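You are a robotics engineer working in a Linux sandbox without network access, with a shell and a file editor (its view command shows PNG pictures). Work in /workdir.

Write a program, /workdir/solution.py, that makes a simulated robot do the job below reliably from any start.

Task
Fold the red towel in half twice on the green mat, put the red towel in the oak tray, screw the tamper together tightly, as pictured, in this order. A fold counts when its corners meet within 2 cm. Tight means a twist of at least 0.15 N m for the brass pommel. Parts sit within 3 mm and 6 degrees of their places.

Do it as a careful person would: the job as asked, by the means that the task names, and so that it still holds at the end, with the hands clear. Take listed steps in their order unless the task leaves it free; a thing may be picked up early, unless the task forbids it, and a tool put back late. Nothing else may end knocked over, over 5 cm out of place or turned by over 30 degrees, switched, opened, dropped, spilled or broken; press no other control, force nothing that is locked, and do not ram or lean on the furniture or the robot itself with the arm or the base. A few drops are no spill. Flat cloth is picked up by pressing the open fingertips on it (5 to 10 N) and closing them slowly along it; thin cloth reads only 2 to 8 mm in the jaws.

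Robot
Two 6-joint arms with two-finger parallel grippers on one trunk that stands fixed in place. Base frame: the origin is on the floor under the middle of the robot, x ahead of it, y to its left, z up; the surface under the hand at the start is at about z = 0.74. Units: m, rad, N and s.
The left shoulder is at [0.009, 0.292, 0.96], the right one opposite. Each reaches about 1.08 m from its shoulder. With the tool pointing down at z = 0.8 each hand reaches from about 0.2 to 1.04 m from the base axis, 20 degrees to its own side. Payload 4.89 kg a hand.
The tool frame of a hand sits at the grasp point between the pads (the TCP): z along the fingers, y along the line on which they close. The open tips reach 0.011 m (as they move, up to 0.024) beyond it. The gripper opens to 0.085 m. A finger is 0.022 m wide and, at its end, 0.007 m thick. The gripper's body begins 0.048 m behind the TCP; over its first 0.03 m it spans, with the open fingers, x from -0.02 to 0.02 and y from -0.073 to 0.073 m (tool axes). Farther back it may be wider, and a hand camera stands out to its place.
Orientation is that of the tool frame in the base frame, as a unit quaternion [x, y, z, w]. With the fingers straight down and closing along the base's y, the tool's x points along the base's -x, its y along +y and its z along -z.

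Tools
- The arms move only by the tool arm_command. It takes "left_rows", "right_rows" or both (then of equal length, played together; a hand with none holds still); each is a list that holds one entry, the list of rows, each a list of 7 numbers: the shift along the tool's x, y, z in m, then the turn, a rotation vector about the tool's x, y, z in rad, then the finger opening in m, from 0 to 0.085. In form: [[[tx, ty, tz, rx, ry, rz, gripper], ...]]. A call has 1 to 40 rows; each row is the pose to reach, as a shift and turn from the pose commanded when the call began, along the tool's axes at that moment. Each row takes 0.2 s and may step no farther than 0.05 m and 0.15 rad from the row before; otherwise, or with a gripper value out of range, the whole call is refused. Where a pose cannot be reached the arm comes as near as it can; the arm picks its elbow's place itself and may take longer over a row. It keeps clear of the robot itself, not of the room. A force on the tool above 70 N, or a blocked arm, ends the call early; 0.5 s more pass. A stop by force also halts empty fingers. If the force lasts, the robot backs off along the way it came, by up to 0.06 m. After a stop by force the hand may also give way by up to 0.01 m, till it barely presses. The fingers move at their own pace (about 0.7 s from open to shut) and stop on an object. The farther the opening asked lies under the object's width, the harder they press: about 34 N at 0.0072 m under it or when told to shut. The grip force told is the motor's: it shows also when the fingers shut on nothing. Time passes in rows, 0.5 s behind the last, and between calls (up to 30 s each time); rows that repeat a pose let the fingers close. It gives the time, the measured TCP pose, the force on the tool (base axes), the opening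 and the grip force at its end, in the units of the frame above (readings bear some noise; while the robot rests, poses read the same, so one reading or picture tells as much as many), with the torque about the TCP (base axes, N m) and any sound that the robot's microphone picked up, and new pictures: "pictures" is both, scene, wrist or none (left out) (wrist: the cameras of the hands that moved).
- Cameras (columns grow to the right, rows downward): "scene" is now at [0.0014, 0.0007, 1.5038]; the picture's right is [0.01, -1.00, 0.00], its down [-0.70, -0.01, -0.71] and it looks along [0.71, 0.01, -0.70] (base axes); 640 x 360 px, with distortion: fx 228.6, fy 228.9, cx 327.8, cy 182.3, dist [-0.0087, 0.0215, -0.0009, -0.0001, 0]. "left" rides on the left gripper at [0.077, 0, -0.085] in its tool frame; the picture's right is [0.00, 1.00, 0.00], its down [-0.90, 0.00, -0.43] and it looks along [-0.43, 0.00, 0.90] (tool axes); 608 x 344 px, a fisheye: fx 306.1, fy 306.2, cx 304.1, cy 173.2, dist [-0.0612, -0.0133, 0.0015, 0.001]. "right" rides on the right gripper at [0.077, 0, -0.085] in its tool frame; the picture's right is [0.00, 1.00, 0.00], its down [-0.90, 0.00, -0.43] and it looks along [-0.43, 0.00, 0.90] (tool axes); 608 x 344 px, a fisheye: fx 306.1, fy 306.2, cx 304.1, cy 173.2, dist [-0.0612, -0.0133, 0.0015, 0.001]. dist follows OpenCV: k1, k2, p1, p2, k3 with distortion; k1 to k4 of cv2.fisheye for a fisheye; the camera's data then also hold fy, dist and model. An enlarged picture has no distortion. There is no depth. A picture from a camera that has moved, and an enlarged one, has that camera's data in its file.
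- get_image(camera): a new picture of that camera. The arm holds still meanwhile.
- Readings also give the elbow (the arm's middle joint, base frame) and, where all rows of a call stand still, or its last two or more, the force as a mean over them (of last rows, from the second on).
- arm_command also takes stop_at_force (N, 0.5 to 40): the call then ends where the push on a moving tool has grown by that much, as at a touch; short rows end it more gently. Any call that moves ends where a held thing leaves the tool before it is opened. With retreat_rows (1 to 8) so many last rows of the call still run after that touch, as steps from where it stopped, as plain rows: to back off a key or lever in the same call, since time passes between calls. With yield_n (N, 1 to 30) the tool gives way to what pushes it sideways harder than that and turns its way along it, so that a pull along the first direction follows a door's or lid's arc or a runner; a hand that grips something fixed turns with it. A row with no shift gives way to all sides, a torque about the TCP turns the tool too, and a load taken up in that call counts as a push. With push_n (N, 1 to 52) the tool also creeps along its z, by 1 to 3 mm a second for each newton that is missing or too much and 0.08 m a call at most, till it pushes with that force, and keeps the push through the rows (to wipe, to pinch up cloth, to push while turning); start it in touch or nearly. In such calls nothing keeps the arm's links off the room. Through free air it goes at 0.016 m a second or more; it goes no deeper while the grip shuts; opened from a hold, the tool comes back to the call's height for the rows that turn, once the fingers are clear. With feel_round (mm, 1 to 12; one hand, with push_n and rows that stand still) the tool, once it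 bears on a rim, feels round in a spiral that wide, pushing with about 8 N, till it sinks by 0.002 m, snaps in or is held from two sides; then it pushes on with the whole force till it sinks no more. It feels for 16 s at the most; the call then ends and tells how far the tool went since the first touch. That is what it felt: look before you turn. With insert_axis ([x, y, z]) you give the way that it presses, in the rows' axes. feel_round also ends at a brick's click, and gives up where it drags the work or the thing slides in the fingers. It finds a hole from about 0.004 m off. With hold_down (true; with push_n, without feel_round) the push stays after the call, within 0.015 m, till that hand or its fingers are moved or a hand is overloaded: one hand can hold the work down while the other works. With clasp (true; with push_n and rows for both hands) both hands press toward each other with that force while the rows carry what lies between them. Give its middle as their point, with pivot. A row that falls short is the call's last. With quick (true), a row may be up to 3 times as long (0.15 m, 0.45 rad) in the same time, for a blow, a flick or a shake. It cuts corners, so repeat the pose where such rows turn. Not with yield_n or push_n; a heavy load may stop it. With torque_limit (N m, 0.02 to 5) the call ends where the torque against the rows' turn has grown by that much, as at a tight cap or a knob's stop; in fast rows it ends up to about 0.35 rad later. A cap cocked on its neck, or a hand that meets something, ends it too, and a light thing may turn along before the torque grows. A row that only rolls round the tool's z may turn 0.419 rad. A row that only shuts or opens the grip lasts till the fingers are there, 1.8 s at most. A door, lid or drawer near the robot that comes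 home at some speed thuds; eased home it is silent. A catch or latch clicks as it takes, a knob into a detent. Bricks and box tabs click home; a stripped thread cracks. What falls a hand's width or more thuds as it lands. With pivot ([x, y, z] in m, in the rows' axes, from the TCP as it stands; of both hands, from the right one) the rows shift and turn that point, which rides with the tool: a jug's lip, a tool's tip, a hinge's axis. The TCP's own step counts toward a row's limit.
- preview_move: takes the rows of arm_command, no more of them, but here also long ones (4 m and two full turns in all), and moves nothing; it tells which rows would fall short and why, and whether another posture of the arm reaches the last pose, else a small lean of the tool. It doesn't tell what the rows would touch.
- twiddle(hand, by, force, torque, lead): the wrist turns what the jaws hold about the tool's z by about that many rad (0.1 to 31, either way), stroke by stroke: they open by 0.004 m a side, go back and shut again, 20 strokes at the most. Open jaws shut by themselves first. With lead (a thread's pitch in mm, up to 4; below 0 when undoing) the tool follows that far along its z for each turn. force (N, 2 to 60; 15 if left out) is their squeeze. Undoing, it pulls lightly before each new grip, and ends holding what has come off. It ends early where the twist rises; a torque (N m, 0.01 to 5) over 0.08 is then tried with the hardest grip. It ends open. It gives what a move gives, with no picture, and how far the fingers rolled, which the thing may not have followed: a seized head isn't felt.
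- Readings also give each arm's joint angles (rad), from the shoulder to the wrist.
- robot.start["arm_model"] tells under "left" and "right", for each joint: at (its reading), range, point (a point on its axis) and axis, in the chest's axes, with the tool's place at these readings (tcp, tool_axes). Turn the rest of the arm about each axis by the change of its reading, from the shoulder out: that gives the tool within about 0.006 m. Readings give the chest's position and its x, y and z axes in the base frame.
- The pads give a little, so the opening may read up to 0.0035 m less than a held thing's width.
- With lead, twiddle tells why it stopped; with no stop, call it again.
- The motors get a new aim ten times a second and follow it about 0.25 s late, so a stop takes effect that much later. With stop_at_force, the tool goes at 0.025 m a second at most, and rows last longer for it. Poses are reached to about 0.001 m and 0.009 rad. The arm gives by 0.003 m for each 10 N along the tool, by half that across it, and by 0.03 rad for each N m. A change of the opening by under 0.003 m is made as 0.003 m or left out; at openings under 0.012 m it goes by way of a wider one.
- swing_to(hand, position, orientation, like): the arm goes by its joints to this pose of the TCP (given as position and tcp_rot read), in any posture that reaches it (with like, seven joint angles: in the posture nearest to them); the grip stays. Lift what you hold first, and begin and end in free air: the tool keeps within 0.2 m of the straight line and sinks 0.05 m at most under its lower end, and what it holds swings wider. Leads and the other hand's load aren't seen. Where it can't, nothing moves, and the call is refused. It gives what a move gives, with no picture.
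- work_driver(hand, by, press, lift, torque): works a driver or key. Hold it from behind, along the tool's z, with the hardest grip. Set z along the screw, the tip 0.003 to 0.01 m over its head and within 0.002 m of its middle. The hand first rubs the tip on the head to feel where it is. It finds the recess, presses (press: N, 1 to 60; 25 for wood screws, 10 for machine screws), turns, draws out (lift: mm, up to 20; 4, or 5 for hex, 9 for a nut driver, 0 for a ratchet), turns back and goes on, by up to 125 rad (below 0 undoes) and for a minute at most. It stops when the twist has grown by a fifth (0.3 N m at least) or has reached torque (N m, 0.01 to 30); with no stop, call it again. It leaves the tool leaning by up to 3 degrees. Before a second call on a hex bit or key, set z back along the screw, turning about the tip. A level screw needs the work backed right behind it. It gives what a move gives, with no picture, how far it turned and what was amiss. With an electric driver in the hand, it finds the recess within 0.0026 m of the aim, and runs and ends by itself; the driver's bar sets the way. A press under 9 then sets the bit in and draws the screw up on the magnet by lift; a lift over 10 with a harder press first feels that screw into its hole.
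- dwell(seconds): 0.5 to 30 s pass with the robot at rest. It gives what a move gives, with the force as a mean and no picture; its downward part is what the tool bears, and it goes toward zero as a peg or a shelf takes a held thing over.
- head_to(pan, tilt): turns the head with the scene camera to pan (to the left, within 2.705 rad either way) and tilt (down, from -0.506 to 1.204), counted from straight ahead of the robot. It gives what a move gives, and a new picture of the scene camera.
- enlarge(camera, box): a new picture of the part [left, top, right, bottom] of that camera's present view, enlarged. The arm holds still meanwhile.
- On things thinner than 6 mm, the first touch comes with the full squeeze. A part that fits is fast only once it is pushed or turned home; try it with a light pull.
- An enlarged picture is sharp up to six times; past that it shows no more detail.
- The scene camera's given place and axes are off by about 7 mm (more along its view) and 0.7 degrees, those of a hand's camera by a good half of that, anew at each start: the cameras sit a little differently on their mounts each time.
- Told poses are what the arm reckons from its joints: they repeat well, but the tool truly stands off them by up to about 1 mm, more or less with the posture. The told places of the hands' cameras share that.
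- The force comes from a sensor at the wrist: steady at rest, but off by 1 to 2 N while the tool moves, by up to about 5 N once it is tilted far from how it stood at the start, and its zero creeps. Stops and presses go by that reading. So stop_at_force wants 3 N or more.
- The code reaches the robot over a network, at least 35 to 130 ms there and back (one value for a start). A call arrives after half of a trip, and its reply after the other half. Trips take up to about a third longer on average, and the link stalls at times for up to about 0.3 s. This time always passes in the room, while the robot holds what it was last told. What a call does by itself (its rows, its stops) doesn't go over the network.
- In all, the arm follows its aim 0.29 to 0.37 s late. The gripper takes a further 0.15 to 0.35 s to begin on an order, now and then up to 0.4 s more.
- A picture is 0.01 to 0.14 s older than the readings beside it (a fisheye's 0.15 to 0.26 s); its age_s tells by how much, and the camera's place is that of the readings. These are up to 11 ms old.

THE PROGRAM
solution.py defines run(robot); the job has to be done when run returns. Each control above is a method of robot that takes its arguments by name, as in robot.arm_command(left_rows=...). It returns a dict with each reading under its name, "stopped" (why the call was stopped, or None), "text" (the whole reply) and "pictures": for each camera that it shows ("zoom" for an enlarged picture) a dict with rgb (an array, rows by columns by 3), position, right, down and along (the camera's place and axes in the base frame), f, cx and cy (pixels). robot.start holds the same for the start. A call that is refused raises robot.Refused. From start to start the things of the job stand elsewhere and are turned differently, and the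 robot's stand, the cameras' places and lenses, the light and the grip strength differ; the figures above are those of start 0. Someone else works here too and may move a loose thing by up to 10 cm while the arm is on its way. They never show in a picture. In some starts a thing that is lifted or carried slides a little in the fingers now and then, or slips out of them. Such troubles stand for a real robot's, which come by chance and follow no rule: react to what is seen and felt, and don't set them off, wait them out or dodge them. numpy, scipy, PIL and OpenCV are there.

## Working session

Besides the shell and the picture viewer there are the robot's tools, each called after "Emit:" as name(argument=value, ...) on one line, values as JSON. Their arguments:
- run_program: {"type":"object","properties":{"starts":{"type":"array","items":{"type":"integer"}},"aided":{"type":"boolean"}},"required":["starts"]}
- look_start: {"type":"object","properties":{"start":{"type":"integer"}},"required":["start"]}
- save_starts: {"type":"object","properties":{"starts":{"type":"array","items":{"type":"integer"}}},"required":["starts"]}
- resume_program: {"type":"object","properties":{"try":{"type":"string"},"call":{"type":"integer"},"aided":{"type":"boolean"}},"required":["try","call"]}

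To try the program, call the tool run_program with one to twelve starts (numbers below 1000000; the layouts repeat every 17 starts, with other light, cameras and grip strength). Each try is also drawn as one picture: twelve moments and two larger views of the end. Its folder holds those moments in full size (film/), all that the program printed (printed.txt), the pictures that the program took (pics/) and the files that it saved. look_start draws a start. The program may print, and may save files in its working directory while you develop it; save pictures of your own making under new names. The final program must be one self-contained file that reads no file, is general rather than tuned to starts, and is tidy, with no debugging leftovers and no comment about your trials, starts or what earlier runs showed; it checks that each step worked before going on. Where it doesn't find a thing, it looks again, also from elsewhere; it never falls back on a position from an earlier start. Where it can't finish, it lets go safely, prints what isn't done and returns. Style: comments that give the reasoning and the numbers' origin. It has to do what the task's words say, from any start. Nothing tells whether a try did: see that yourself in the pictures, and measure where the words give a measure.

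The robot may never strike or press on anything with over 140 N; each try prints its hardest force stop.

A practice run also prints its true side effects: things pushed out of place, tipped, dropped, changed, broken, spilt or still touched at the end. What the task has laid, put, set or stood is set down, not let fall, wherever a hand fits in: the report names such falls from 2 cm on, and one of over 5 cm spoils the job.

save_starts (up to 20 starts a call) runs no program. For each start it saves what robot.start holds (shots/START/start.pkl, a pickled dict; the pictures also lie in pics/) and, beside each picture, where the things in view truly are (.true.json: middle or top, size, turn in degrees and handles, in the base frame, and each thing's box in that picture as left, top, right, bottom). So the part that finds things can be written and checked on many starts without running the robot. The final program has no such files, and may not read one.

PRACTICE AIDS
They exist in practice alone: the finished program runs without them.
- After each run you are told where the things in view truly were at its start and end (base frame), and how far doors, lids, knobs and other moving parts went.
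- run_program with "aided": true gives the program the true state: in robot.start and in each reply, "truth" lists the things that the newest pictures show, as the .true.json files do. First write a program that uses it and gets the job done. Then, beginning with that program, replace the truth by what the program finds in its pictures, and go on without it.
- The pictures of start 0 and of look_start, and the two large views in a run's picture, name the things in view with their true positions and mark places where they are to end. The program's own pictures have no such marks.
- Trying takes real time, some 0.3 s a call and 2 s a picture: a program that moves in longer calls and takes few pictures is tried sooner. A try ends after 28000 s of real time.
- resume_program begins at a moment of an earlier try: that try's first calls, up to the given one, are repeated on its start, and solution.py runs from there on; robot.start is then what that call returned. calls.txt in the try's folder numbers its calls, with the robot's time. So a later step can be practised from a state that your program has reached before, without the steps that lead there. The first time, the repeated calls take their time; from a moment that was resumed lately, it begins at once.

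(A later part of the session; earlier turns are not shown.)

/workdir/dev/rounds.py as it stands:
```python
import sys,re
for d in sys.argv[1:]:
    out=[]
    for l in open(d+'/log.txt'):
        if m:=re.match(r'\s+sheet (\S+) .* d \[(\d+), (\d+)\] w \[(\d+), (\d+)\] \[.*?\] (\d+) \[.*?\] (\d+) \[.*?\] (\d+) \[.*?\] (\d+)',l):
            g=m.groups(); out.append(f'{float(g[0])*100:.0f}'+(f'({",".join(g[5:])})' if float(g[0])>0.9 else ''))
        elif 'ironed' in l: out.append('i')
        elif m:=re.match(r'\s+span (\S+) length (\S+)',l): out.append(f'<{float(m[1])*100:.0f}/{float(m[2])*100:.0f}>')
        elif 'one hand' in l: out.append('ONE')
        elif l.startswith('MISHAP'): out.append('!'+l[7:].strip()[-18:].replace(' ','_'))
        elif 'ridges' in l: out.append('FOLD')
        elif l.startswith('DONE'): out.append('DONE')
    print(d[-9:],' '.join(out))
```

Emit:
run_program(starts=[138,148,149,150,151,152,153,154,156,157,158,159], aided=true)

```text
start 138: the program ran to its end; ended at 660 s after 359 calls; force stops 0; side effects: none; picture: runs/069_start138/film.png
truly, at the start (base frame, m): red towel middle [0.862, 0.061, 0.762], its own corners [[0.81, 0.041, 0.744], [0.916, -0.017, 0.745], [0.929, 0.005, 0.747], [0.796, 0.152, 0.743]], 20% lying open; green mat top [0.845, 0.005, 0.742], turned -90.0 degrees; towel tray top [0.814, 0.347, 0.746], turned -93.0 degrees; tamping disc middle [0.955, -0.303, 0.777], turned 157.0 degrees; blue levelling collar middle [0.877, -0.252, 0.745], turned -93.0 degrees; walnut tamper grip middle [0.72, -0.26, 0.758], turned -9.0 degrees; brass pommel middle [0.784, -0.312, 0.749], turned 55.0 degrees; brass crown disc middle [0.755, -0.481, 0.745], turned -90.0 degrees; new seal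 middle [0.775, -0.403, 0.745], turned -90.0 degrees; knurled nut middle [0.755, -0.553, 0.748], turned -90.0 degrees; cracked seal middle [0.86, -0.403, 0.745], turned -90.0 degrees
truly, at the end (base frame, m): red towel middle [0.773, 0.36, 0.755], its own corners [[0.729, 0.427, 0.748], [0.71, 0.414, 0.764], [0.701, 0.428, 0.774], [0.713, 0.418, 0.791]], 24% lying open; green mat top [0.845, 0.005, 0.742], turned -90.0 degrees; towel tray top [0.814, 0.347, 0.746], turned -93.0 degrees; tamping disc middle [0.955, -0.303, 0.777], turned 157.0 degrees; blue levelling collar middle [0.877, -0.252, 0.745], turned -93.0 degrees; walnut tamper grip middle [0.72, -0.26, 0.758], turned -9.0 degrees; brass pommel middle [0.784, -0.312, 0.749], turned 55.0 degrees; new seal middle [0.775, -0.403, 0.745], turned -90.0 degrees; cracked seal middle [0.86, -0.403, 0.745], turned -90.0 degrees; brass crown disc middle [0.755, -0.481, 0.745], turned -90.0 degrees; knurled nut middle [0.755, -0.553, 0.748], turned -90.0 degrees; yellow tray middle [0.82, -0.66, 0.751], turned -90.0 degrees; leaflet middle [1.109, -0.57, 0.873], turned -90.0 degrees
not all four layers were caught; trying again
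the towel does not lie folded in the tray; trying again

start 148: the program ran to its end; ended at 310 s after 164 calls; force stops 0; side effects: none; picture: runs/069_start148/film.png
truly, at the start (base frame, m): red towel middle [0.784, -0.039, 0.759], its own corners [[0.705, -0.056, 0.747], [0.779, -0.14, 0.748], [0.804, -0.127, 0.743], [0.795, 0.085, 0.743]], 22% lying open; green mat top [0.745, -0.045, 0.742], turned -90.0 degrees; towel tray top [0.725, 0.304, 0.746], turned -92.0 degrees; tamping disc middle [0.622, -0.355, 0.777], turned -159.0 degrees; blue levelling collar middle [1.004, -0.252, 0.745], turned -12.0 degrees; walnut tamper grip middle [0.878, -0.34, 0.758], turned -83.0 degrees; brass pommel middle [0.747, -0.323, 0.749], turned 40.0 degrees; new seal middle [0.675, -0.453, 0.745], turned -90.0 degrees; brass crown disc middle [0.655, -0.531, 0.745], turned -90.0 degrees; cracked seal middle [0.76, -0.453, 0.745], turned -90.0 degrees; knurled nut middle [0.655, -0.603, 0.748], turned -90.0 degrees; oak tray middle [0.725, 0.304, 0.754], turned -92.0 degrees
truly, at the end (base frame, m): red towel middle [0.708, 0.298, 0.751], its own corners [[0.626, 0.357, 0.748], [0.657, 0.295, 0.747], [0.633, 0.355, 0.76], [0.628, 0.358, 0.749]], 26% lying open; green mat top [0.745, -0.045, 0.742], turned -90.0 degrees; towel tray top [0.725, 0.304, 0.746], turned -92.0 degrees; tamping disc middle [0.622, -0.355, 0.777], turned -159.0 degrees; blue levelling collar middle [1.004, -0.252, 0.745], turned -12.0 degrees; walnut tamper grip middle [0.878, -0.34, 0.758], turned -83.0 degrees; brass pommel middle [0.747, -0.323, 0.749], turned 40.0 degrees; new seal middle [0.675, -0.453, 0.745], turned -90.0 degrees; cracked seal middle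 [0.76, -0.453, 0.745], turned -90.0 degrees; oak tray middle [0.725, 0.304, 0.754], turned -92.0 degrees; brass crown disc middle [0.655, -0.531, 0.745], turned -90.0 degrees; knurled nut middle [0.655, -0.603, 0.748], turned -90.0 degrees; yellow tray middle [0.72, -0.71, 0.751], turned -90.0 degrees; leaflet middle [1.009, -0.62, 0.873], turned -90.0 degrees

start 149: the program ran to its end; ended at 496 s after 261 calls; force stops 0; side effects: none; picture: runs/069_start149/film.png
truly, at the start (base frame, m): red towel middle [0.768, -0.094, 0.766], its own corners [[0.71, -0.116, 0.747], [0.8, -0.196, 0.75], [0.831, -0.125, 0.743], [0.717, 0.011, 0.743]], 20% lying open; green mat top [0.745, -0.095, 0.742], turned -90.0 degrees; towel tray top [0.715, 0.236, 0.746], turned -85.0 degrees; tamping disc middle [0.911, -0.353, 0.777], turned -77.0 degrees; blue levelling collar middle [0.708, -0.376, 0.745], turned 58.0 degrees; walnut tamper grip middle [0.837, -0.388, 0.758], turned 56.0 degrees; brass pommel middle [0.606, -0.437, 0.749], turned 25.0 degrees; new seal middle [0.675, -0.503, 0.745], turned -90.0 degrees; brass crown disc middle [0.655, -0.581, 0.745], turned -90.0 degrees; oak tray middle [0.715, 0.236, 0.754], turned -85.0 degrees; knurled nut middle [0.655, -0.653, 0.748], turned -90.0 degrees; cracked seal middle [0.76, -0.503, 0.745], turned -90.0 degrees
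truly, at the end (base frame, m): red towel middle [0.752, -0.062, 0.745], its own corners [[0.675, 0.117, 0.762], [0.615, -0.201, 0.745], [0.838, -0.26, 0.746], [0.791, 0.06, 0.755]], 88% lying open; green mat top [0.745, -0.095, 0.742], turned -90.0 degrees; towel tray top [0.715, 0.236, 0.746], turned -85.0 degrees; tamping disc middle [0.911, -0.353, 0.777], turned -77.0 degrees; blue levelling collar middle [0.708, -0.376, 0.745], turned 58.0 degrees; walnut tamper grip middle [0.837, -0.388, 0.758], turned 56.0 degrees; brass pommel middle [0.606, -0.437, 0.749], turned 25.0 degrees; new seal middle [0.675, -0.503, 0.745], turned -90.0 degrees; cracked seal middle [0.76, -0.503, 0.745], turned -90.0 degrees; brass crown disc middle [0.655, -0.581, 0.745], turned -90.0 degrees; knurled nut middle [0.655, -0.653, 0.748], turned -90.0 degrees; yellow tray middle [0.72, -0.76, 0.751], turned -90.0 degrees; leaflet middle [1.04, 0.007, 0.873], turned -79.0 degrees; leaflet middle [1.009, -0.67, 0.873], turned -90.0 degrees

start 150: the program ran to its end; ended at 483 s after 254 calls; force stops 0; side effects: none; picture: runs/069_start150/film.png
truly, at the start (base frame, m): red towel middle [0.731, 0.002, 0.76], its own corners [[0.675, -0.051, 0.745], [0.786, -0.076, 0.746], [0.798, -0.062, 0.743], [0.667, 0.106, 0.744]], 22% lying open; green mat top [0.745, 0.005, 0.742], turned -90.0 degrees; towel tray top [0.725, 0.335, 0.746], turned -96.0 degrees; tamping disc middle [0.909, -0.269, 0.777], turned 93.0 degrees; blue levelling collar middle [0.765, -0.276, 0.745], turned 75.0 degrees; walnut tamper grip middle [0.688, -0.272, 0.758], turned -161.0 degrees; brass pommel middle [0.859, -0.342, 0.749], turned 149.0 degrees; new seal middle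 [0.675, -0.403, 0.745], turned -90.0 degrees; brass crown disc middle [0.655, -0.481, 0.745], turned -90.0 degrees; knurled nut middle [0.655, -0.553, 0.748], turned -90.0 degrees; oak tray middle [0.725, 0.335, 0.754], turned -96.0 degrees; cracked seal middle [0.76, -0.403, 0.745], turned -90.0 degrees
truly, at the end (base frame, m): red towel middle [0.772, 0.008, 0.751], its own corners [[0.83, -0.145, 0.771], [0.783, 0.154, 0.758], [0.622, 0.127, 0.751], [0.77, -0.009, 0.748]], 51% lying open; green mat top [0.745, 0.005, 0.742], turned -90.0 degrees; towel tray top [0.725, 0.335, 0.746], turned -96.0 degrees; tamping disc middle [0.909, -0.269, 0.777], turned 93.0 degrees; blue levelling collar middle [0.765, -0.276, 0.745], turned 75.0 degrees; walnut tamper grip middle [0.688, -0.272, 0.758], turned -161.0 degrees; brass pommel middle [0.859, -0.342, 0.749], turned 149.0 degrees; new seal middle [0.675, -0.403, 0.745], turned -90.0 degrees; cracked seal middle [0.76, -0.403, 0.745], turned -90.0 degrees; brass crown disc middle [0.655, -0.481, 0.745], turned -90.0 degrees; knurled nut middle [0.655, -0.553, 0.748], turned -90.0 degrees; yellow tray middle [0.72, -0.66, 0.751], turned -90.0 degrees; leaflet middle [1.009, -0.57, 0.873], turned -90.0 degrees
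the towel does not lie folded in the tray; trying again

start 151: the program ran to its end; ended at 288 s after 155 calls; force stops 0; side effects: none; picture: runs/069_start151/film.png
truly, at the start (base frame, m): red towel middle [0.798, 0.028, 0.76], its own corners [[0.74, -0.005, 0.743], [0.846, -0.066, 0.75], [0.858, -0.021, 0.743], [0.757, 0.139, 0.743]], 23% lying open; green mat top [0.745, 0.005, 0.742], turned -90.0 degrees; towel tray top [0.746, 0.333, 0.746], turned -89.0 degrees; tamping disc middle [0.711, -0.32, 0.777], turned 31.0 degrees; blue levelling collar middle [0.808, -0.279, 0.745], turned -69.0 degrees; walnut tamper grip middle [0.94, -0.072, 0.758], turned 13.0 degrees; brass pommel middle [0.896, -0.257, 0.749], turned -62.0 degrees; oak tray middle [0.746, 0.333, 0.754], turned -89.0 degrees; brass crown disc middle [0.655, -0.481, 0.745], turned -90.0 degrees; new seal middle [0.675, -0.403, 0.745], turned -90.0 degrees; knurled nut middle [0.655, -0.553, 0.748], turned -90.0 degrees; cracked seal middle [0.76, -0.403, 0.745], turned -90.0 degrees; yellow tray middle [0.72, -0.66, 0.751], turned -90.0 degrees; leaflet middle [1.009, -0.57, 0.873], turned -90.0 degrees
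truly, at the end (base frame, m): red towel middle [0.73, 0.329, 0.751], its own corners [[0.641, 0.375, 0.755], [0.645, 0.379, 0.747], [0.653, 0.392, 0.759], [0.654, 0.396, 0.754]], 26% lying open; green mat top [0.745, 0.005, 0.742], turned -90.0 degrees; towel tray top [0.744, 0.334, 0.746], turned -89.0 degrees; tamping disc middle [0.711, -0.32, 0.777], turned 31.0 degrees; blue levelling collar middle [0.808, -0.279, 0.745], turned -69.0 degrees; walnut tamper grip middle [0.94, -0.072, 0.758], turned 13.0 degrees; brass pommel middle [0.896, -0.257, 0.749], turned -62.0 degrees; new seal middle [0.675, -0.403, 0.745], turned -90.0 degrees; cracked seal middle [0.76, -0.403, 0.745], turned -90.0 degrees; oak tray middle [0.744, 0.334, 0.754], turned -89.0 degrees; brass crown disc middle [0.655, -0.481, 0.745], turned -90.0 degrees; knurled nut middle [0.655, -0.553, 0.748], turned -90.0 degrees; yellow tray middle [0.72, -0.66, 0.751], turned -90.0 degrees; leaflet middle [1.009, -0.57, 0.873], turned -90.0 degrees

start 152: the program ran to its end; ended at 493 s after 253 calls; force stops 0; side effects: none; picture: runs/069_start152/film.png
truly, at the start (base frame, m): red towel middle [0.754, -0.129, 0.76], its own corners [[0.676, -0.143, 0.745], [0.76, -0.226, 0.747], [0.778, -0.225, 0.757], [0.77, -0.007, 0.743]], 22% lying open; green mat top [0.745, -0.095, 0.742], turned -90.0 degrees; towel tray top [0.764, 0.241, 0.746], turned -97.0 degrees; tamping disc middle [0.841, -0.33, 0.778], turned -97.0 degrees; blue levelling collar middle [0.943, -0.396, 0.745], turned -112.0 degrees; walnut tamper grip middle [0.656, -0.321, 0.759], turned -112.0 degrees; brass pommel middle [0.745, -0.381, 0.749], turned 24.0 degrees; oak tray middle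 [0.764, 0.241, 0.754], turned -97.0 degrees; new seal middle [0.675, -0.503, 0.745], turned -90.0 degrees; cracked seal middle [0.76, -0.503, 0.745], turned -90.0 degrees; brass crown disc middle [0.655, -0.581, 0.745], turned -90.0 degrees
truly, at the end (base frame, m): red towel middle [0.636, -0.096, 0.743], its own corners [[0.575, -0.233, 0.746], [0.558, -0.211, 0.746], [0.554, 0.028, 0.726], [0.545, 0.005, 0.743]], 52% lying open; green mat top [0.745, -0.095, 0.742], turned -90.0 degrees; towel tray top [0.764, 0.241, 0.746], turned -97.0 degrees; tamping disc middle [0.841, -0.33, 0.778], turned -97.0 degrees; blue levelling collar middle [0.943, -0.396, 0.745], turned -112.0 degrees; walnut tamper grip middle [0.656, -0.321, 0.759], turned -112.0 degrees; brass pommel middle [0.745, -0.381, 0.749], turned 24.0 degrees; new seal middle [0.675, -0.503, 0.745], turned -90.0 degrees; cracked seal middle [0.76, -0.503, 0.745], turned -90.0 degrees; brass crown disc middle [0.655, -0.581, 0.745], turned -90.0 degrees; knurled nut middle [0.655, -0.653, 0.748], turned -90.0 degrees; yellow tray middle [0.72, -0.76, 0.751], turned -90.0 degrees; leaflet middle [1.009, -0.67, 0.873], turned -90.0 degrees
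the first fold is askew; trying again

start 153: the program ran to its end; ended at 339 s after 181 calls; force stops 0; side effects: none; picture: runs/069_start153/film.png
truly, at the start (base frame, m): red towel middle [0.752, -0.069, 0.759], its own corners [[0.696, -0.089, 0.743], [0.788, -0.161, 0.748], [0.823, -0.126, 0.743], [0.709, 0.045, 0.743]], 23% lying open; towel tray top [0.775, 0.306, 0.746], turned -90.0 degrees; tamping disc middle [0.908, -0.333, 0.777], turned -94.0 degrees; blue levelling collar middle [0.813, -0.302, 0.745], turned 6.0 degrees; walnut tamper grip middle [0.654, -0.443, 0.758], turned -44.0 degrees; brass pommel middle [0.731, -0.312, 0.749], turned -172.0 degrees; brass crown disc middle [0.705, -0.531, 0.745], turned -90.0 degrees; new seal middle [0.725, -0.453, 0.745], turned -90.0 degrees; knurled nut middle [0.705, -0.603, 0.748], turned -90.0 degrees; cracked seal middle [0.81, -0.453, 0.745], turned -90.0 degrees; oak tray middle [0.775, 0.306, 0.754], turned -90.0 degrees; yellow tray middle [0.77, -0.71, 0.751], turned -90.0 degrees
truly, at the end (base frame, m): red towel middle [0.764, 0.305, 0.75], its own corners [[0.676, 0.36, 0.75], [0.676, 0.35, 0.747], [0.683, 0.357, 0.76], [0.676, 0.356, 0.762]], 26% lying open; green mat top [0.795, -0.045, 0.742], turned -90.0 degrees; towel tray top [0.775, 0.306, 0.746], turned -90.0 degrees; tamping disc middle [0.908, -0.333, 0.777], turned -94.0 degrees; blue levelling collar middle [0.813, -0.302, 0.745], turned 6.0 degrees; walnut tamper grip middle [0.654, -0.443, 0.758], turned -44.0 degrees; brass pommel middle [0.731, -0.312, 0.749], turned -172.0 degrees; new seal middle [0.725, -0.453, 0.745], turned -90.0 degrees; cracked seal middle [0.81, -0.453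, 0.745], turned -90.0 degrees; oak tray middle [0.775, 0.306, 0.754], turned -90.0 degrees; brass crown disc middle [0.705, -0.531, 0.745], turned -90.0 degrees; knurled nut middle [0.705, -0.603, 0.748], turned -90.0 degrees; yellow tray middle [0.77, -0.71, 0.751], turned -90.0 degrees; leaflet middle [1.059, -0.62, 0.873], turned -90.0 degrees

start 154: the program ran to its end; ended at 269 s after 147 calls; force stops 0; side effects: none; picture: runs/069_start154/film.png
truly, at the start (base frame, m): red towel middle [0.83, -0.013, 0.76], its own corners [[0.754, -0.026, 0.746], [0.821, -0.111, 0.744], [0.84, -0.098, 0.759], [0.848, 0.105, 0.744]], 21% lying open; towel tray top [0.842, 0.336, 0.746], turned -90.0 degrees; tamping disc middle [0.814, -0.321, 0.777], turned -137.0 degrees; blue levelling collar middle [0.912, -0.229, 0.746], turned -125.0 degrees; walnut tamper grip middle [0.935, -0.33, 0.758], turned 19.0 degrees; brass pommel middle [0.72, -0.236, 0.749], turned 7.0 degrees; oak tray middle [0.842, 0.336, 0.754], turned -90.0 degrees; new seal middle [0.775, -0.403, 0.745], turned -90.0 degrees; brass crown disc middle [0.755, -0.481, 0.745], turned -90.0 degrees; cracked seal middle [0.86, -0.403, 0.745], turned -90.0 degrees; knurled nut middle [0.755, -0.553, 0.748], turned -90.0 degrees
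truly, at the end (base frame, m): red towel middle [0.825, 0.333, 0.75], its own corners [[0.745, 0.394, 0.758], [0.749, 0.387, 0.757], [0.749, 0.399, 0.747], [0.742, 0.396, 0.756]], 26% lying open; green mat top [0.845, 0.005, 0.742], turned -90.0 degrees; towel tray top [0.842, 0.336, 0.746], turned -90.0 degrees; tamping disc middle [0.814, -0.321, 0.777], turned -137.0 degrees; blue levelling collar middle [0.912, -0.229, 0.746], turned -125.0 degrees; walnut tamper grip middle [0.935, -0.33, 0.758], turned 19.0 degrees; brass pommel middle [0.72, -0.236, 0.749], turned 7.0 degrees; new seal middle [0.775, -0.403, 0.745], turned -90.0 degrees; cracked seal middle [0.86, -0.403, 0.745], turned -90.0 degrees; oak tray middle [0.842, 0.336, 0.754], turned -90.0 degrees; brass crown disc middle [0.755, -0.481, 0.745], turned -90.0 degrees; knurled nut middle [0.755, -0.553, 0.748], turned -90.0 degrees; yellow tray middle [0.82, -0.66, 0.751], turned -90.0 degrees; leaflet middle [1.109, -0.57, 0.873], turned -90.0 degrees

start 156: the program ran to its end; ended at 529 s after 276 calls; force stops 0; side effects: none; picture: runs/069_start156/film.png
truly, at the start (base frame, m): red towel middle [0.783, -0.088, 0.763], its own corners [[0.728, -0.098, 0.743], [0.813, -0.185, 0.749], [0.817, -0.104, 0.795], [0.804, 0.027, 0.743]], 25% lying open; green mat top [0.745, -0.095, 0.742], turned -90.0 degrees; towel tray top [0.723, 0.239, 0.746], turned -91.0 degrees; tamping disc middle [1.057, -0.33, 0.777], turned -48.0 degrees; blue levelling collar middle [0.655, -0.357, 0.745], turned 100.0 degrees; walnut tamper grip middle [0.827, -0.474, 0.758], turned -178.0 degrees; brass pommel middle [0.758, -0.362, 0.749], turned -57.0 degrees; new seal middle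 [0.675, -0.503, 0.745], turned -90.0 degrees; brass crown disc middle [0.655, -0.581, 0.745], turned -90.0 degrees; cracked seal middle [0.76, -0.503, 0.745], turned -90.0 degrees; oak tray middle [0.723, 0.239, 0.754], turned -91.0 degrees; knurled nut middle [0.655, -0.653, 0.748], turned -90.0 degrees
truly, at the end (base frame, m): red towel middle [0.74, -0.118, 0.744], its own corners [[0.635, -0.305, 0.744], [0.612, 0.041, 0.743], [0.851, 0.06, 0.743], [0.857, -0.263, 0.743]], 97% lying open; green mat top [0.745, -0.095, 0.742], turned -90.0 degrees; towel tray top [0.723, 0.239, 0.746], turned -91.0 degrees; tamping disc middle [1.057, -0.33, 0.777], turned -48.0 degrees; blue levelling collar middle [0.655, -0.357, 0.745], turned 100.0 degrees; walnut tamper grip middle [0.827, -0.474, 0.758], turned -178.0 degrees; brass pommel middle [0.758, -0.362, 0.749], turned -57.0 degrees; new seal middle [0.675, -0.503, 0.745], turned -90.0 degrees; cracked seal middle [0.76, -0.503, 0.745], turned -90.0 degrees; brass crown disc middle [0.655, -0.581, 0.745], turned -90.0 degrees; knurled nut middle [0.655, -0.653, 0.748], turned -90.0 degrees; yellow tray middle [0.72, -0.76, 0.751], turned -90.0 degrees; leaflet middle [1.039, -0.028, 0.873], turned -91.0 degrees; leaflet middle [1.009, -0.67, 0.873], turned -90.0 degrees
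the second fold is askew; trying again
the towel slipped out of the fingers; trying again

start 157: the program ran to its end; ended at 499 s after 267 calls; force stops 0; side effects: none; picture: runs/069_start157/film.png
truly, at the start (base frame, m): red towel middle [0.814, 0.034, 0.758], its own corners [[0.756, 0.031, 0.743], [0.75, -0.1, 0.745], [0.862, -0.028, 0.743], [0.876, 0.157, 0.743]], 29% lying open; green mat top [0.795, -0.045, 0.742], turned -90.0 degrees; towel tray top [0.862, 0.291, 0.746], turned -89.0 degrees; tamping disc middle [0.944, -0.343, 0.777], turned -36.0 degrees; blue levelling collar middle [0.841, -0.289, 0.745], turned -2.0 degrees; walnut tamper grip middle [0.728, -0.295, 0.758], turned -98.0 degrees; brass pommel middle [0.728, -0.355, 0.749], turned 122.0 degrees; new seal middle [0.725, -0.453, 0.745], turned -90.0 degrees; cracked seal middle [0.81, -0.453, 0.745], turned -90.0 degrees; brass crown disc middle [0.705, -0.531, 0.745], turned -90.0 degrees; knurled nut middle [0.705, -0.603, 0.748], turned -90.0 degrees; oak tray middle [0.862, 0.291, 0.754], turned -89.0 degrees
truly, at the end (base frame, m): red towel middle [0.792, -0.02, 0.745], its own corners [[0.871, -0.111, 0.75], [0.877, 0.081, 0.765], [0.71, 0.164, 0.755], [0.654, -0.128, 0.758]], 82% lying open; green mat top [0.795, -0.045, 0.742], turned -90.0 degrees; towel tray top [0.862, 0.291, 0.746], turned -89.0 degrees; tamping disc middle [0.944, -0.343, 0.777], turned -36.0 degrees; blue levelling collar middle [0.841, -0.289, 0.745], turned -2.0 degrees; walnut tamper grip middle [0.728, -0.295, 0.758], turned -98.0 degrees; brass pommel middle [0.728, -0.355, 0.749], turned 122.0 degrees; new seal middle [0.725, -0.453, 0.745], turned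 -90.0 degrees; cracked seal middle [0.81, -0.453, 0.745], turned -90.0 degrees; brass crown disc middle [0.705, -0.531, 0.745], turned -90.0 degrees; knurled nut middle [0.705, -0.603, 0.748], turned -90.0 degrees; yellow tray middle [0.77, -0.71, 0.751], turned -90.0 degrees; leaflet middle [1.059, -0.62, 0.873], turned -90.0 degrees
the second fold is askew; trying again

start 158: the program ran to its end; ended at 259 s after 130 calls; force stops 0; side effects: none; picture: runs/069_start158/film.png
truly, at the start (base frame, m): red towel middle [0.772, -0.002, 0.76], its own corners [[0.697, -0.026, 0.743], [0.777, -0.102, 0.748], [0.811, -0.078, 0.743], [0.759, 0.121, 0.744]], 25% lying open; green mat top [0.745, 0.005, 0.742], turned -90.0 degrees; towel tray top [0.755, 0.342, 0.746], turned -92.0 degrees; tamping disc middle [0.908, -0.184, 0.778], turned -156.0 degrees; blue levelling collar middle [0.783, -0.266, 0.745], turned -76.0 degrees; walnut tamper grip middle [0.86, -0.334, 0.758], turned 15.0 degrees; brass pommel middle [0.614, -0.304, 0.749], turned 46.0 degrees; new seal middle [0.675, -0.403, 0.745], turned -90.0 degrees; cracked seal middle [0.76, -0.403, 0.745], turned -90.0 degrees; brass crown disc middle [0.655, -0.481, 0.745], turned -90.0 degrees; knurled nut middle [0.655, -0.553, 0.748], turned -90.0 degrees; yellow tray middle [0.72, -0.66, 0.751], turned -90.0 degrees; leaflet middle [1.009, -0.57, 0.873], turned -90.0 degrees; oak tray middle [0.755, 0.342, 0.754], turned -92.0 degrees
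truly, at the end (base frame, m): red towel middle [0.744, 0.337, 0.75], its own corners [[0.661, 0.394, 0.754], [0.66, 0.391, 0.747], [0.661, 0.396, 0.759], [0.662, 0.399, 0.757]], 27% lying open; green mat top [0.745, 0.005, 0.742], turned -90.0 degrees; towel tray top [0.754, 0.342, 0.746], turned -92.0 degrees; tamping disc middle [0.908, -0.184, 0.778], turned -156.0 degrees; blue levelling collar middle [0.783, -0.266, 0.745], turned -76.0 degrees; walnut tamper grip middle [0.86, -0.334, 0.758], turned 15.0 degrees; brass pommel middle [0.614, -0.304, 0.749], turned 46.0 degrees; new seal middle [0.675, -0.403, 0.745], turned -90.0 degrees; cracked seal middle [0.76, -0.403, 0.745], turned -90.0 degrees; oak tray middle [0.754, 0.342, 0.754], turned -92.0 degrees; brass crown disc middle [0.655, -0.481, 0.745], turned -90.0 degrees; knurled nut middle [0.655, -0.553, 0.748], turned -90.0 degrees; yellow tray middle [0.72, -0.66, 0.751], turned -90.0 degrees; leaflet middle [1.009, -0.57, 0.873], turned -90.0 degrees

start 159: the program ran to its end; ended at 480 s after 253 calls; force stops 0; side effects: none; picture: runs/069_start159/film.png
truly, at the start (base frame, m): red towel middle [0.882, 0.06, 0.76], its own corners [[0.809, 0.048, 0.745], [0.879, -0.044, 0.746], [0.907, -0.039, 0.745], [0.905, 0.193, 0.743]], 25% lying open; green mat top [0.845, 0.005, 0.742], turned -90.0 degrees; towel tray top [0.863, 0.351, 0.746], turned -93.0 degrees; tamping disc middle [1.043, -0.284, 0.777], turned -63.0 degrees; blue levelling collar middle [0.881, -0.296, 0.745], turned -7.0 degrees; walnut tamper grip middle [0.73, -0.26, 0.758], turned 67.0 degrees; brass pommel middle [0.763, -0.333, 0.749], turned 57.0 degrees; new seal middle [0.775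, -0.403, 0.745], turned -90.0 degrees; brass crown disc middle [0.755, -0.481, 0.745], turned -90.0 degrees; cracked seal middle [0.86, -0.403, 0.745], turned -90.0 degrees; knurled nut middle [0.755, -0.553, 0.748], turned -90.0 degrees
truly, at the end (base frame, m): red towel middle [0.834, 0.351, 0.753], its own corners [[0.757, 0.41, 0.77], [0.758, 0.405, 0.758], [0.758, 0.413, 0.747], [0.771, 0.418, 0.747]], 25% lying open; green mat top [0.845, 0.005, 0.742], turned -90.0 degrees; towel tray top [0.862, 0.351, 0.746], turned -93.0 degrees; tamping disc middle [1.043, -0.284, 0.777], turned -63.0 degrees; blue levelling collar middle [0.881, -0.296, 0.745], turned -7.0 degrees; walnut tamper grip middle [0.73, -0.26, 0.758], turned 67.0 degrees; brass pommel middle [0.763, -0.333, 0.749], turned 57.0 degrees; new seal middle [0.775, -0.403, 0.745], turned -90.0 degrees; cracked seal middle [0.86, -0.403, 0.745], turned -90.0 degrees; oak tray middle [0.862, 0.351, 0.754], turned -93.0 degrees; brass crown disc middle [0.755, -0.481, 0.745], turned -90.0 degrees; knurled nut middle [0.755, -0.553, 0.748], turned -90.0 degrees; yellow tray middle [0.82, -0.66, 0.751], turned -90.0 degrees; leaflet middle [1.109, -0.57, 0.873], turned -90.0 degrees; leaflet middle [1.14, 0.083, 0.873], turned -89.0 degrees
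the first fold is askew; trying again
```

```bash
cd /workdir; python3 dev/rounds.py runs/069_*; python3 dev/corners.py runs/069_*; python3 dev/stages.py runs/069_*; grep -h '^mount' runs/069_start138/log.txt; grep -h '^mat' runs/069_start138/log.txt | cut -c1-200
```

```text
_start138 21 <33/14> 54 <29/20> 64 <31/19> 71 <33/22> 101(2,2,17,3) i 101(1,1,1,0) FOLD 51 i 26 !layers_were_caught 23 ONE 35 <25/25> 75 <28/24> 88 <32/23> 101(2,1,12,6) i 101(1,1,6,6) FOLD 50 i 26 23 i 22 !folded_in_the_tray 8
_start148 23 <32/15> 55 <32/21> 78 <30/21> 92(0,4,14,7) <32/22> 100(12,0,5,7) i 100(12,1,4,1) FOLD 51 i 25 22 i 22 DONE
_start149 23 <31/15> 45 <24/20> 73 <28/22> 85 <26/21> 87 <29/22> 87 <26/21> 86 <28/23> 86 <25/21> 78 <28/21> 86 <25/22> 86 <28/22> 78 <26/22> 87 <31/20> 88 <28/21> 95(7,14,1,8) <33/21> 91(6,12,4,4)
_start150 23 <31/16> 42 <24/22> 73 <43/15> 51 <31/23> 96(5,6,0,13) i 94(4,3,2,19) FOLD 51 i 25 22 !folded_in_the_tray 14 ONE 32 <22/18> 48 <18/33> 70 <36/16> 41 <26/22> 53
_start151 25 <31/17> 43 <24/21> 81 <33/22> 99(2,2,3,7) i 100(3,2,4,2) FOLD 50 i 25 23 i 23 DONE
_start152 23 <28/18> 55 <27/21> 75 <31/23> 88 <27/22> 78 <29/22> 87 <26/21> 86 <31/23> 89 <26/23> 90 ONE 44 <34/21> 90 <39/14> 58 <32/21> 97(3,6,6,14) i 98(3,6,0,7) FOLD 51 !irst_fold_is_askew 50
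_start153 24 <26/14> 40 <25/20> 52 <36/15> 58 <31/21> 83 <32/23> 99(7,4,1,22) i 99(8,3,2,1) FOLD 51 i 25 24 i 23 DONE
_start154 22 <29/13> 40 <29/21> 90 <33/22> 100(4,3,18,0) i 100(5,4,0,1) FOLD 50 i 26 24 i 24 DONE
_start156 29 <31/13> 43 <33/22> 99(0,3,5,2) i 99(0,4,6,5) FOLD 51 i 26 !cond_fold_is_askew 26 ONE 29 <35/17> 73 <32/14> 51 !out_of_the_fingers ONE 44 <27/12> 50 <42/16> 50 <29/22> 87 <31/21> 87 <31/22> 99(5,0,4,12) i 98(5,0,3,21)
_start157 30 <38/16> 54 <24/20> 75 <29/22> 98(3,4,10,11) i 99(3,5,3,17) FOLD 52 i 26 !cond_fold_is_askew 25 <18/16> 38 ONE 22 <12/13> 30 <15/18> 44 <37/15> 53 <32/22> 83 <29/22> 83 <26/22> 84
_start158 26 <30/16> 56 <34/24> 100(2,1,5,13) i 100(2,2,6,8) FOLD 51 i 26 23 i 23 DONE
_start159 28 <31/16> 55 <27/23> 90(3,6,5,8) <32/22> 100(4,2,18,5) i 101(5,2,2,3) FOLD 52 !irst_fold_is_askew 50 <28/22> 63 <28/22> 76 <32/23> 101(5,3,2,12) i 101(5,3,1,9) FOLD 50 i 26 25 i 26 DONE
069_138  NL b1 z0  NR*b1 z0  FL*b1 z11 FR b0 z6   | f1 N 7 F10 | 14/18 o[9,3,6,3] z[14,16,13,0] yers were caught
069_138  NL b1 z3  NR*b1 z15 FL*b6 z9  FR b6 z0   | f1 N 9 F12 | 15/26 o[3,6,0,8] z[8,22,10,0] | 33/41 o[14,9,6,19] z[22,38,18,0] | 28/46 o[11,4,8,18] z[26,43,16,0] lded in the tray
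069_148  NL*b12z10 NR b1 z10 FL b4 z8  FR*b1 z10  | f1 N 6 F 5 |  5/21 o[3,1,0,0] z[8,21,10,0] | 59/61 o[2,5,5,55] z[2,15,0,0] | 69/69 o[3,2,4,66] z[2,13,1,0] 
069_150  NL*b4 z0  NR b3 z0  FL b2 z2  FR*b19z18  | f1 N 3 F 9 |  9/20 o[5,1,2,6] z[18,19,13,0] | 65/65 o[0,3,0,61] z[6,7,1,0] lded in the tray
069_151  NL*b3 z0  NR b2 z0  FL b4 z4  FR*b2 z10  | f1 N 9 F14 | 20/23 o[7,5,13,5] z[16,21,14,0] | 25/25 o[11,8,13,8] z[9,14,11,0] | 24/24 o[11,7,13,7] z[7,12,8,0] 
069_152  NL b3 z2  NR*b6 z0  FL*b0 z12 FR b7 z6   | f1 N27 F24 st fold is askew
069_153  NL*b8 z0  NR b3 z4  FL b2 z4  FR*b1 z17  | f1 N 8 F14 | 11/17 o[3,8,4,4] z[16,14,1,0] | 10/17 o[0,8,3,5] z[16,14,3,0] | 10/16 o[0,7,3,6] z[15,13,3,0] 
069_154  NL b5 z1  NR*b4 z0  FL*b0 z15 FR b1 z0   | f1 N 7 F14 | 18/23 o[0,8,1,9] z[16,15,15,0] | 14/19 o[1,9,3,5] z[15,13,14,0] | 12/15 o[2,8,5,4] z[11,10,9,0] 
069_156  NL*b0 z0  NR b4 z0  FL b6 z4  FR*b5 z3   | f1 N10 F 9 | 44/44 o[10,30,14,10] z[0,0,3,2] nd fold is askew
069_157  NL*b3 z0  NR b5 z0  FL b3 z11 FR*b17z5   | f1 N10 F33 | 34/35 o[16,6,24,10] z[14,18,0,2] nd fold is askew
069_158  NL*b2 z0  NR b2 z5  FL b6 z2  FR*b8 z9   | f1 N 2 F12 |  8/23 o[4,0,2,5] z[16,23,12,0] |  7/15 o[4,1,1,3] z[12,15,9,0] |  8/13 o[4,1,1,4] z[10,12,7,0] 
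069_159  NL b5 z0  NR*b2 z0  FL*b2 z17 FR b3 z1   | f1 N34 F29 st fold is askew
069_159  NL*b5 z0  NR b3 z10 FL b1 z3  FR*b9 z0   | f1 N 5 F11 | 17/20 o[5,2,2,12] z[10,9,1,0] | 23/32 o[8,7,2,16] z[13,23,0,0] | 18/28 o[6,1,1,14] z[11,23,0,0] 
069_start138    2, -2 |   3,  5 |   4,  1 |  -4, -5 |  -7, -9 |  -9, -6 |  -6, -4
069_start138    4, -7 |   0,  4 |   3,  1 |  -5, -6 |  -3, -7 |  -2, -8 |   1, -8 |   3,-11 |   4, -9 |  -4,-12 | -11, -8
069_start148    5, -6 |   8,  6 |   6, -1 |   0, -5 |   0,  0 |  -1, -1 |  -1,  1 |  -3, 27 |  -4, 26 |  -3, 27 |  -7, 28 | -11, 30
069_start150    5,  0 |   1,  2 |   0, -6 |   4,  0 |   0,  0 |  -3, -2 |  -1,  2 |  -1, 42 | -10, 39 |  -4, 39 |  -8, 32
069_start151    9, -9 |   1,  0 |   0, -6 |   9,  5 |   5, 14 |   4, 14 |   5, 17 |   9, 31 |   7, 31 |   8, 19 |  10, 18 |  10, 17
069_start153    9,  2 |   6,  2 |   0, -6 |  11,  0 |   8, -1 |   4,  0 |   9,  2 |  17,  4 |  16,  6 |  18,  5 |   5,  1 |   3,  1
069_start154    1, -5 |   1,  4 |   3,  1 |   2, -4 |   0, -6 |   0, -9 |   1, -7 |   7, 11 |   6, 13 |   5, -4 |   0, -7 |   1, -7
069_start156    8, -6 |   5,  3 |  -4,-12 |  10,  7 |  19, 24 |  10, 31
069_start157   16,-16 |   5,  2 |  -3,  0 |   0,  7 |  11, 14 |   6, 13
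069_start158   10, -5 |   2,  1 |   4,  0 |  -2, -9 |  -2,  4 |  -4,  3 |  -2,  8 |   1, 26 |   1, 26 |   7, 10 |   1,  4 |   1,  5
069_start159    2, -5 |   7,  7 |   3, -1 |   0, -3 |  -6, -7 |  -6, -6 |  -1, -3 | -22,  0 | -20, -1 | -21,  1 | -11, -9 |  -7, -8
              seenL   | seenR   | drag    | over1   | free1   | ironed1 | clamped1 | laid1   | shut1   | laid2   | free2   | END1   
mean            7, -6 |   4,  4 |   2, -3 |   2, -1 |   2,  2 |  -0,  3 |   0,  1 |   1, 17 |   0, 16 |   1, 11 |  -3,  7 |  -0,  6
std             4,  5 |   2,  2 |   3,  4 |   5,  5 |   7, 10 |   5, 12 |   4,  8 |  11, 17 |  11, 16 |  11, 16 |   7, 16 |   7, 14
mount [3.417, -1.463, -5.379, 2.061, -1.475, -6.183] [2.031, 2.075, -9.805, -1.639, 0.567, -0.954] [0.0, 0.0, 0.0, 3.631, 25.44, 3.855]
mat [0.846, 0.004] [0.299, 0.43] 0.005 front -0.176 true {'name': 'green mat', 'top': [0.845, 0.005, 0.742], 'size': [0.424, 0.294], 'yaw': -90.0}
```

```bash
cd /workdir; python3 dev/corners.py runs/066_* runs/067_*; python3 dev/stages.py runs/066_* runs/067_*; for i in 13 14 15 16; do echo == $i; cat dev/exp$i.txt; done; diff dev/old/h_fold_066.py dev/h_fold.py
```

```text
066_120  NL b3 z0  NR*b2 z5  FL*b0 z15 FR b4 z2   | f1 N 3 F11 |  5/12 o[1,1,4,2] z[12,12,4,0] |  7/15 o[2,3,7,0] z[15,15,8,0] |  8/12 o[3,2,6,1] z[12,12,6,0] 
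066_121  NL*b6 z0  NR b4 z1  FL b3 z6  FR*b2 z15  | f1 N14 F10 |  9/22 o[4,4,3,2] z[16,22,13,0] | 10/16 o[1,8,3,3] z[10,13,3,0] | 10/15 o[2,8,3,2] z[8,11,2,0] 
066_122  NL*b0 z0  NR b2 z2  FL b4 z0  FR*b1 z14  | f1 N 3 F 4 | 10/12 o[5,6,3,4] z[7,7,1,0] | 10/11 o[5,5,4,4] z[6,6,2,0] | 10/11 o[5,5,4,4] z[6,6,2,0] 
066_123  NL*b4 z0  NR b4 z3  FL b7 z3  FR*b5 z13  | f1 N11 F 8 | 24/34 o[3,21,5,5] z[21,26,10,0] | 31/34 o[4,25,4,5] z[13,14,8,0] | 32/35 o[4,26,4,6] z[11,13,5,0] 
066_124  NL b6 z0  NR*b5 z1  FL*b3 z7  FR b4 z10  | f1 N 5 F 8 | 10/25 o[2,4,6,2] z[23,24,8,0] | 14/19 o[3,7,6,3] z[12,17,4,0] | 10/15 o[4,5,5,3] z[10,14,4,0] 
066_125  NL*b5 z4  NR b5 z0  FL b8 z0  FR*b0 z6   | f1 N10 F 5 |  7/18 o[1,4,2,1] z[4,17,0,0] | 11/17 o[2,7,3,3] z[6,15,2,0] | 10/14 o[2,6,3,3] z[4,12,2,0] 
066_127  NL*b1 z0  NR b5 z6  FL b4 z5  FR*b1 z19  | f1 N 5 F 7 |  7/14 o[4,3,2,1] z[12,14,6,0] |  7/10 o[4,3,0,0] z[8,10,2,0] |  6/ 9 o[4,2,0,0] z[7,9,3,0] 
066_129  NL*b6 z6  NR b4 z0  FL b6 z0  FR*b5 z13   were not caught
066_131  NL b5 z0  NR*b0 z0  FL*b4 z19 FR b5 z9   | f1 N 5 F19 | 11/23 o[3,3,1,8] z[21,21,18,0] |  7/17 o[0,4,0,2] z[17,16,16,0] |  7/14 o[1,6,1,3] z[13,12,11,0] 
067_132  NL b6 z0  NR*b3 z2  FL*b3 z11 FR b4 z3   | f1 N 8 F 9 |  6/16 o[4,2,0,0] z[16,16,13,0] | 10/14 o[5,4,2,5] z[10,11,7,0] | 10/14 o[4,4,2,6] z[9,10,6,0] 
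067_133  NL*b1 z0  NR b0 z4  FL b1 z6  FR*b6 z25  | f1 N 1 F 9 | 15/17 o[9,7,6,3] z[12,14,8,0] | 19/19 o[12,9,7,7] z[6,9,4,0] | 17/17 o[11,8,6,6] z[6,9,5,0] 
067_136  NL*b1 z0  NR b4 z0  FL b3 z0  FR*b6 z2   | f1 N 5 F 7 | 14/22 o[1,8,1,7] z[15,17,2,0] | 17/19 o[1,10,1,9] z[14,11,0,2] | 15/17 o[1,10,1,7] z[10,9,0,0] 
067_137  NL b2 z0  NR*b3 z0  FL*b3 z17 FR b5 z3   | f1 N18 F28 st fold is askew
067_141  NL*b0 z0  NR b2 z6  FL b4 z7  FR*b6 z9   | f1 N 7 F12 | 19/19 o[8,5,11,5] z[0,3,1,1] | 21/22 o[11,8,11,7] z[0,4,3,1] | 21/22 o[10,7,11,7] z[0,4,3,1] 
067_143  NL b3 z3  NR*b3 z0  FL*b5 z13 FR b0 z3   | f1 N 6 F13 |  8/16 o[1,1,7,1] z[14,16,3,0] | 18/19 o[9,6,6,8] z[6,8,5,0] | 21/22 o[9,7,7,11] z[7,9,4,0] 
067_145  NL*b4 z9  NR b1 z0  FL b2 z7  FR*b4 z10  | f1 N 5 F 8 | 15/26 o[3,2,3,13] z[13,21,14,0] | 14/23 o[6,2,3,8] z[12,21,16,0] | 11/17 o[6,2,2,5] z[8,15,11,0] 
067_147  NL b1 z3  NR*b4 z7  FL*b8 z2  FR b1 z15  | f1 N12 F14 |  9/26 o[2,2,6,3] z[23,26,10,0] |  9/17 o[5,1,3,4] z[11,17,2,0] | 10/17 o[4,1,5,5] z[11,16,0,0] 
066_start120    3, -5 |   6,  4 |   2,  1 |   5,  1 |   3, -2 |   1, -1 |   1,  0 |   9,  5 |   8,  3 |   8,  3 |   3,  0 |   2,  0
066_start121    6, -7 |  12,  4 |   3, -1 |  10,  3 |   3,  1 |   1, -1 |   4,  2 |  10,  7 |  10,  8 |  10,  8 |   5,  0 |   5, -1
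066_start122    8, -3 |  -1,  4 |   5, -5 |   0,  6 |  -1,  7 |  -4,  8 |  -2, 11 |  -4, 32 |  -5, 33 |  -2, 18 |  -5,  8 |  -5,  8
066_start123    7,  0 |   4,  6 |  -1, -5 |  14,  2 |  11,  4 |  11,  3 |  17,  7 |  19,  8 |  20,  8 |  20,  9 |  19,  3 |  19,  3
066_start124    4,  0 |   4,  5 |   4, -1 |   4, -6 |   4, -5 |   4, -6 |  11, -2 |  16, 19 |  16, 22 |  18, -1 |   9, -4 |   7, -2
066_start125    8, -2 |   6,  1 |  -2, -5 |  11,  5 |   3,  4 |   1,  2 |   3,  5 |   7,  6 |  10,  5 |  12,  6 |   7,  2 |   6,  3
066_start127    4, -4 |   0,  6 |   4, -3 |   3,  1 |  -2,  1 |  -5,  0 |  -1,  4 |   3, 10 |   5,  8 |   7,  9 |   2,  1 |   1,  1
066_start131    9,-10 |   5,  6 |   4,  5 |  -4, -3 |  -3, -5 |  -1, -6 |   0, -6 |   9,  0 |   7,  0 |   7, -4 |   0, -4 |  -1, -4
067_start132    4, -8 |   3,  6 |   4,  2 |   1,  0 |   0,  0 |   0,  0 |   0,  3 |  -1,  2 |  -1,  2 |  -2,  1 |  -6,  0 |  -7, -1
067_start133    3, -9 |   2,  0 |   4,  0 |   8,  7 |  12, 10 |   9,  7 |  10, 10 |  14, 10 |  16, 10 |  18,  9 |  15,  6 |  14,  5
067_start136    3, -3 |   6,  2 |   2, -3 |  10,  5 |   4,  5 |   4,  5 |   8,  9 |  12,  8 |  12,  8 |  13,  9 |   8,  4 |   7,  3
067_start141    6,-11 |   5,  0 |   9, -2 |   1, 14 |   2, 14 |   0, 14 |   0, 15 |   3, 16 |   2, 16 |   6, 17 |   9, 16 |   8, 16
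067_start143    1, -8 |   4,  3 |   6,  3 |   0,  1 |   2,  3 |   3,  2 |   4,  4 |   9,  6 |   8,  5 |  10,  5 |  11, 10 |  13, 12
067_start145    7,-12 |   5,  4 |   7,  2 |   3,  5 |   1, 10 |  -2,  9 |   1, 12 |   5, 13 |   5, 13 |   4, 13 |   5,  8 |   5,  6
067_start147    7, -8 |   4,  5 |   4,  1 |   0,  1 |  -2,  2 |  -1,  1 |   3,  7 |  -1, 31 |   1, 31 |   6, 11 |  -2,  3 |  -3,  3
              seenL   | seenR   | drag    | over1   | free1   | ironed1 | clamped1 | laid1   | shut1   | laid2   | free2   | END1   
mean            6, -6 |   5,  4 |   4, -1 |   5,  3 |   3,  4 |   1,  3 |   4,  6 |   7, 12 |   8, 12 |   9,  8 |   5,  4 |   5,  4
std             2,  4 |   3,  2 |   3,  3 |   5,  5 |   4,  5 |   4,  5 |   5,  5 |   6,  9 |   7, 10 |   6,  6 |   7,  5 |   7,  5
== 13
def run(robot):
    cell=resumed(robot,R7_3); arms=cell.arms
    strip=Sheet(look_down(cell,-0.1))
    fold_over(cell,strip)
    packet=Sheet(look_down(cell,-0.1)); wzoom(cell,'left',at(packet.box.centre,MAT),75,'w')
    axes=strip.box.axes
    iron(arms,[Pinch(arms,'left',Tip(strip.corners[FAR,'left']-0.015*axes[0],-axes[1]),-axes[0],0.04)])
    packet=Sheet(look_down(cell,-0.1)); wzoom(cell,'left',at(packet.box.centre,MAT),75,'w'); zoom(cell, at(strip.box.centre, MAT), 'z')
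== 14
def run(robot):
    ARCH[0]=(0.018,0)[claim()%2]; LOG('ARCH',ARCH)
    cell=Cell(robot); TW(cell.arms,'start'); cell.survey()
    try: fold_towel(cell); LOG('DONE')
    except Trouble as t: LOG('TROUBLE',t)
== 15
def iron2(arms, pinches, pin, arch, push=5):
    def pose(p, gap, lift, clear=0.003):
        tilt = Rot.from_rotvec(clear / (gap + 0.007) * np.array([-p.inward[1], p.inward[0], 0]))
        return p.over(p.edge + p.inward * (pin - gap / 2), lift + clear/3, gap, tilt * down(p.yaw, p.nod))
    wide = pin - 0.009
    asked = np.r_[[0.013] * 4, np.linspace(0.013, wide, 8)[1:], wide, wide]
    clear = [0.003]*len(asked)
    if arch:
        asked = np.r_[asked, wide, wide, wide, wide-arch/2, wide-arch, wide-arch, wide-arch]; clear += [0]*7
    arms.arrive({p.hand: pose(p, asked[0], 0.05) for p in pinches})
    arms.follow({p.hand: pose(p, asked[0], 0.002) for p in pinches}, settle=1)
    arms.play({p.hand: [pose(p, reached, 0.002, c)[:2] + (gap,) for gap, reached, c in zip(asked, np.r_[asked[0], asked], clear)]
               for p in pinches}, push_n=push)
    TW(arms, 'pressed')
    arms.follow({p.hand: (arms.pos[p.hand] + 0.04 * UP, None, None) for p in pinches},settle=2)
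    TW(arms, 'ironed')
def run(robot):
    cell=from_log(robot,'061_start2'); arms=cell.arms
    sheet=Sheet(look_down(cell))
    for pin,arch in ((0.07,0),(0.07,0.012),(0.07,0.02),(0.055,0.016)):
        LOG('variant',pin,arch)
        iron2(arms,[Pinch(cell, h, sheet.tip(FAR, h), SIDE[h] * sheet.box.axes[1]) for h in HANDS],pin,arch)
        sheet=Sheet(look_down(cell))
== 16
def run(robot):
    global CAP
    CAP=480; VAR['bite']=(0.038,0.038,0.028)[claim()%3]; LOG('VAR',VAR)
    cell=Cell(robot); TW(cell.arms,'start'); cell.survey()
    try: fold_towel(cell); LOG('DONE')
    except Trouble as t: LOG('TROUBLE',t)
37c37,39
<     return [left, Ridge(cell, "right", near, -axes[0], 0.04, max(left.nod - 0.07, 0))]
---
>     right = Ridge(cell, "right", near, -axes[0], 0.04, max(left.nod - 0.07, 0))
>     left.shift, right.shift = -0.005 * axes[0], 0.005 * axes[0]
>     return [left, right]
43c45
<     mat, robot = cell.mat, cell.robot
---
>     mat = cell.mat
46,47c48,49
<     u, v = View(robot.get_image(camera="scene")["pictures"]["scene"]).pixels(points).mean((0, 1)).astype(int).tolist()
<     rgb = View(robot.enlarge(camera="scene", box=[u - 48, v - 27, u + 48, v + 27])["pictures"]["zoom"]).sample(points)
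---
>     u, v = cell.head_view().pixels(points).mean((0, 1)).astype(int).tolist()
>     rgb = cell.head_view([u - 48, v - 27, u + 48, v + 27]).sample(points)
120c122
<     end += 0.005
---
>     end += 0.001
133c135
<         return {"right": jaws_at_edge(cell, start + k * (end - start), back - ADVANCE - 0.004 * k, height, pitch, (0.98 * turned - 0.5) * np.pi, gap),
---
>         return {"right": jaws_at_edge(cell, start + k * (end - start), back - ADVANCE + 0.003 * k, height, pitch, (0.98 * turned - 0.5) * np.pi, gap),
217c219
<     if not packet.measures(LONG / 2, SHORT / 2, 0.022) or tray.depth(top.outline).min() < 0.002:
---
>     if not packet.measures(LONG / 2, SHORT / 2, 0.022) or packet.top_layer_off() > 0.018 or tray.depth(top.outline).min() < 0.002:
244c246
<             if not packet.measures(LONG / 2, SHORT / 2, 0.015):
---
>             if not packet.measures(LONG / 2, SHORT / 2, 0.015) or packet.top_layer_off() > 0.018:
```

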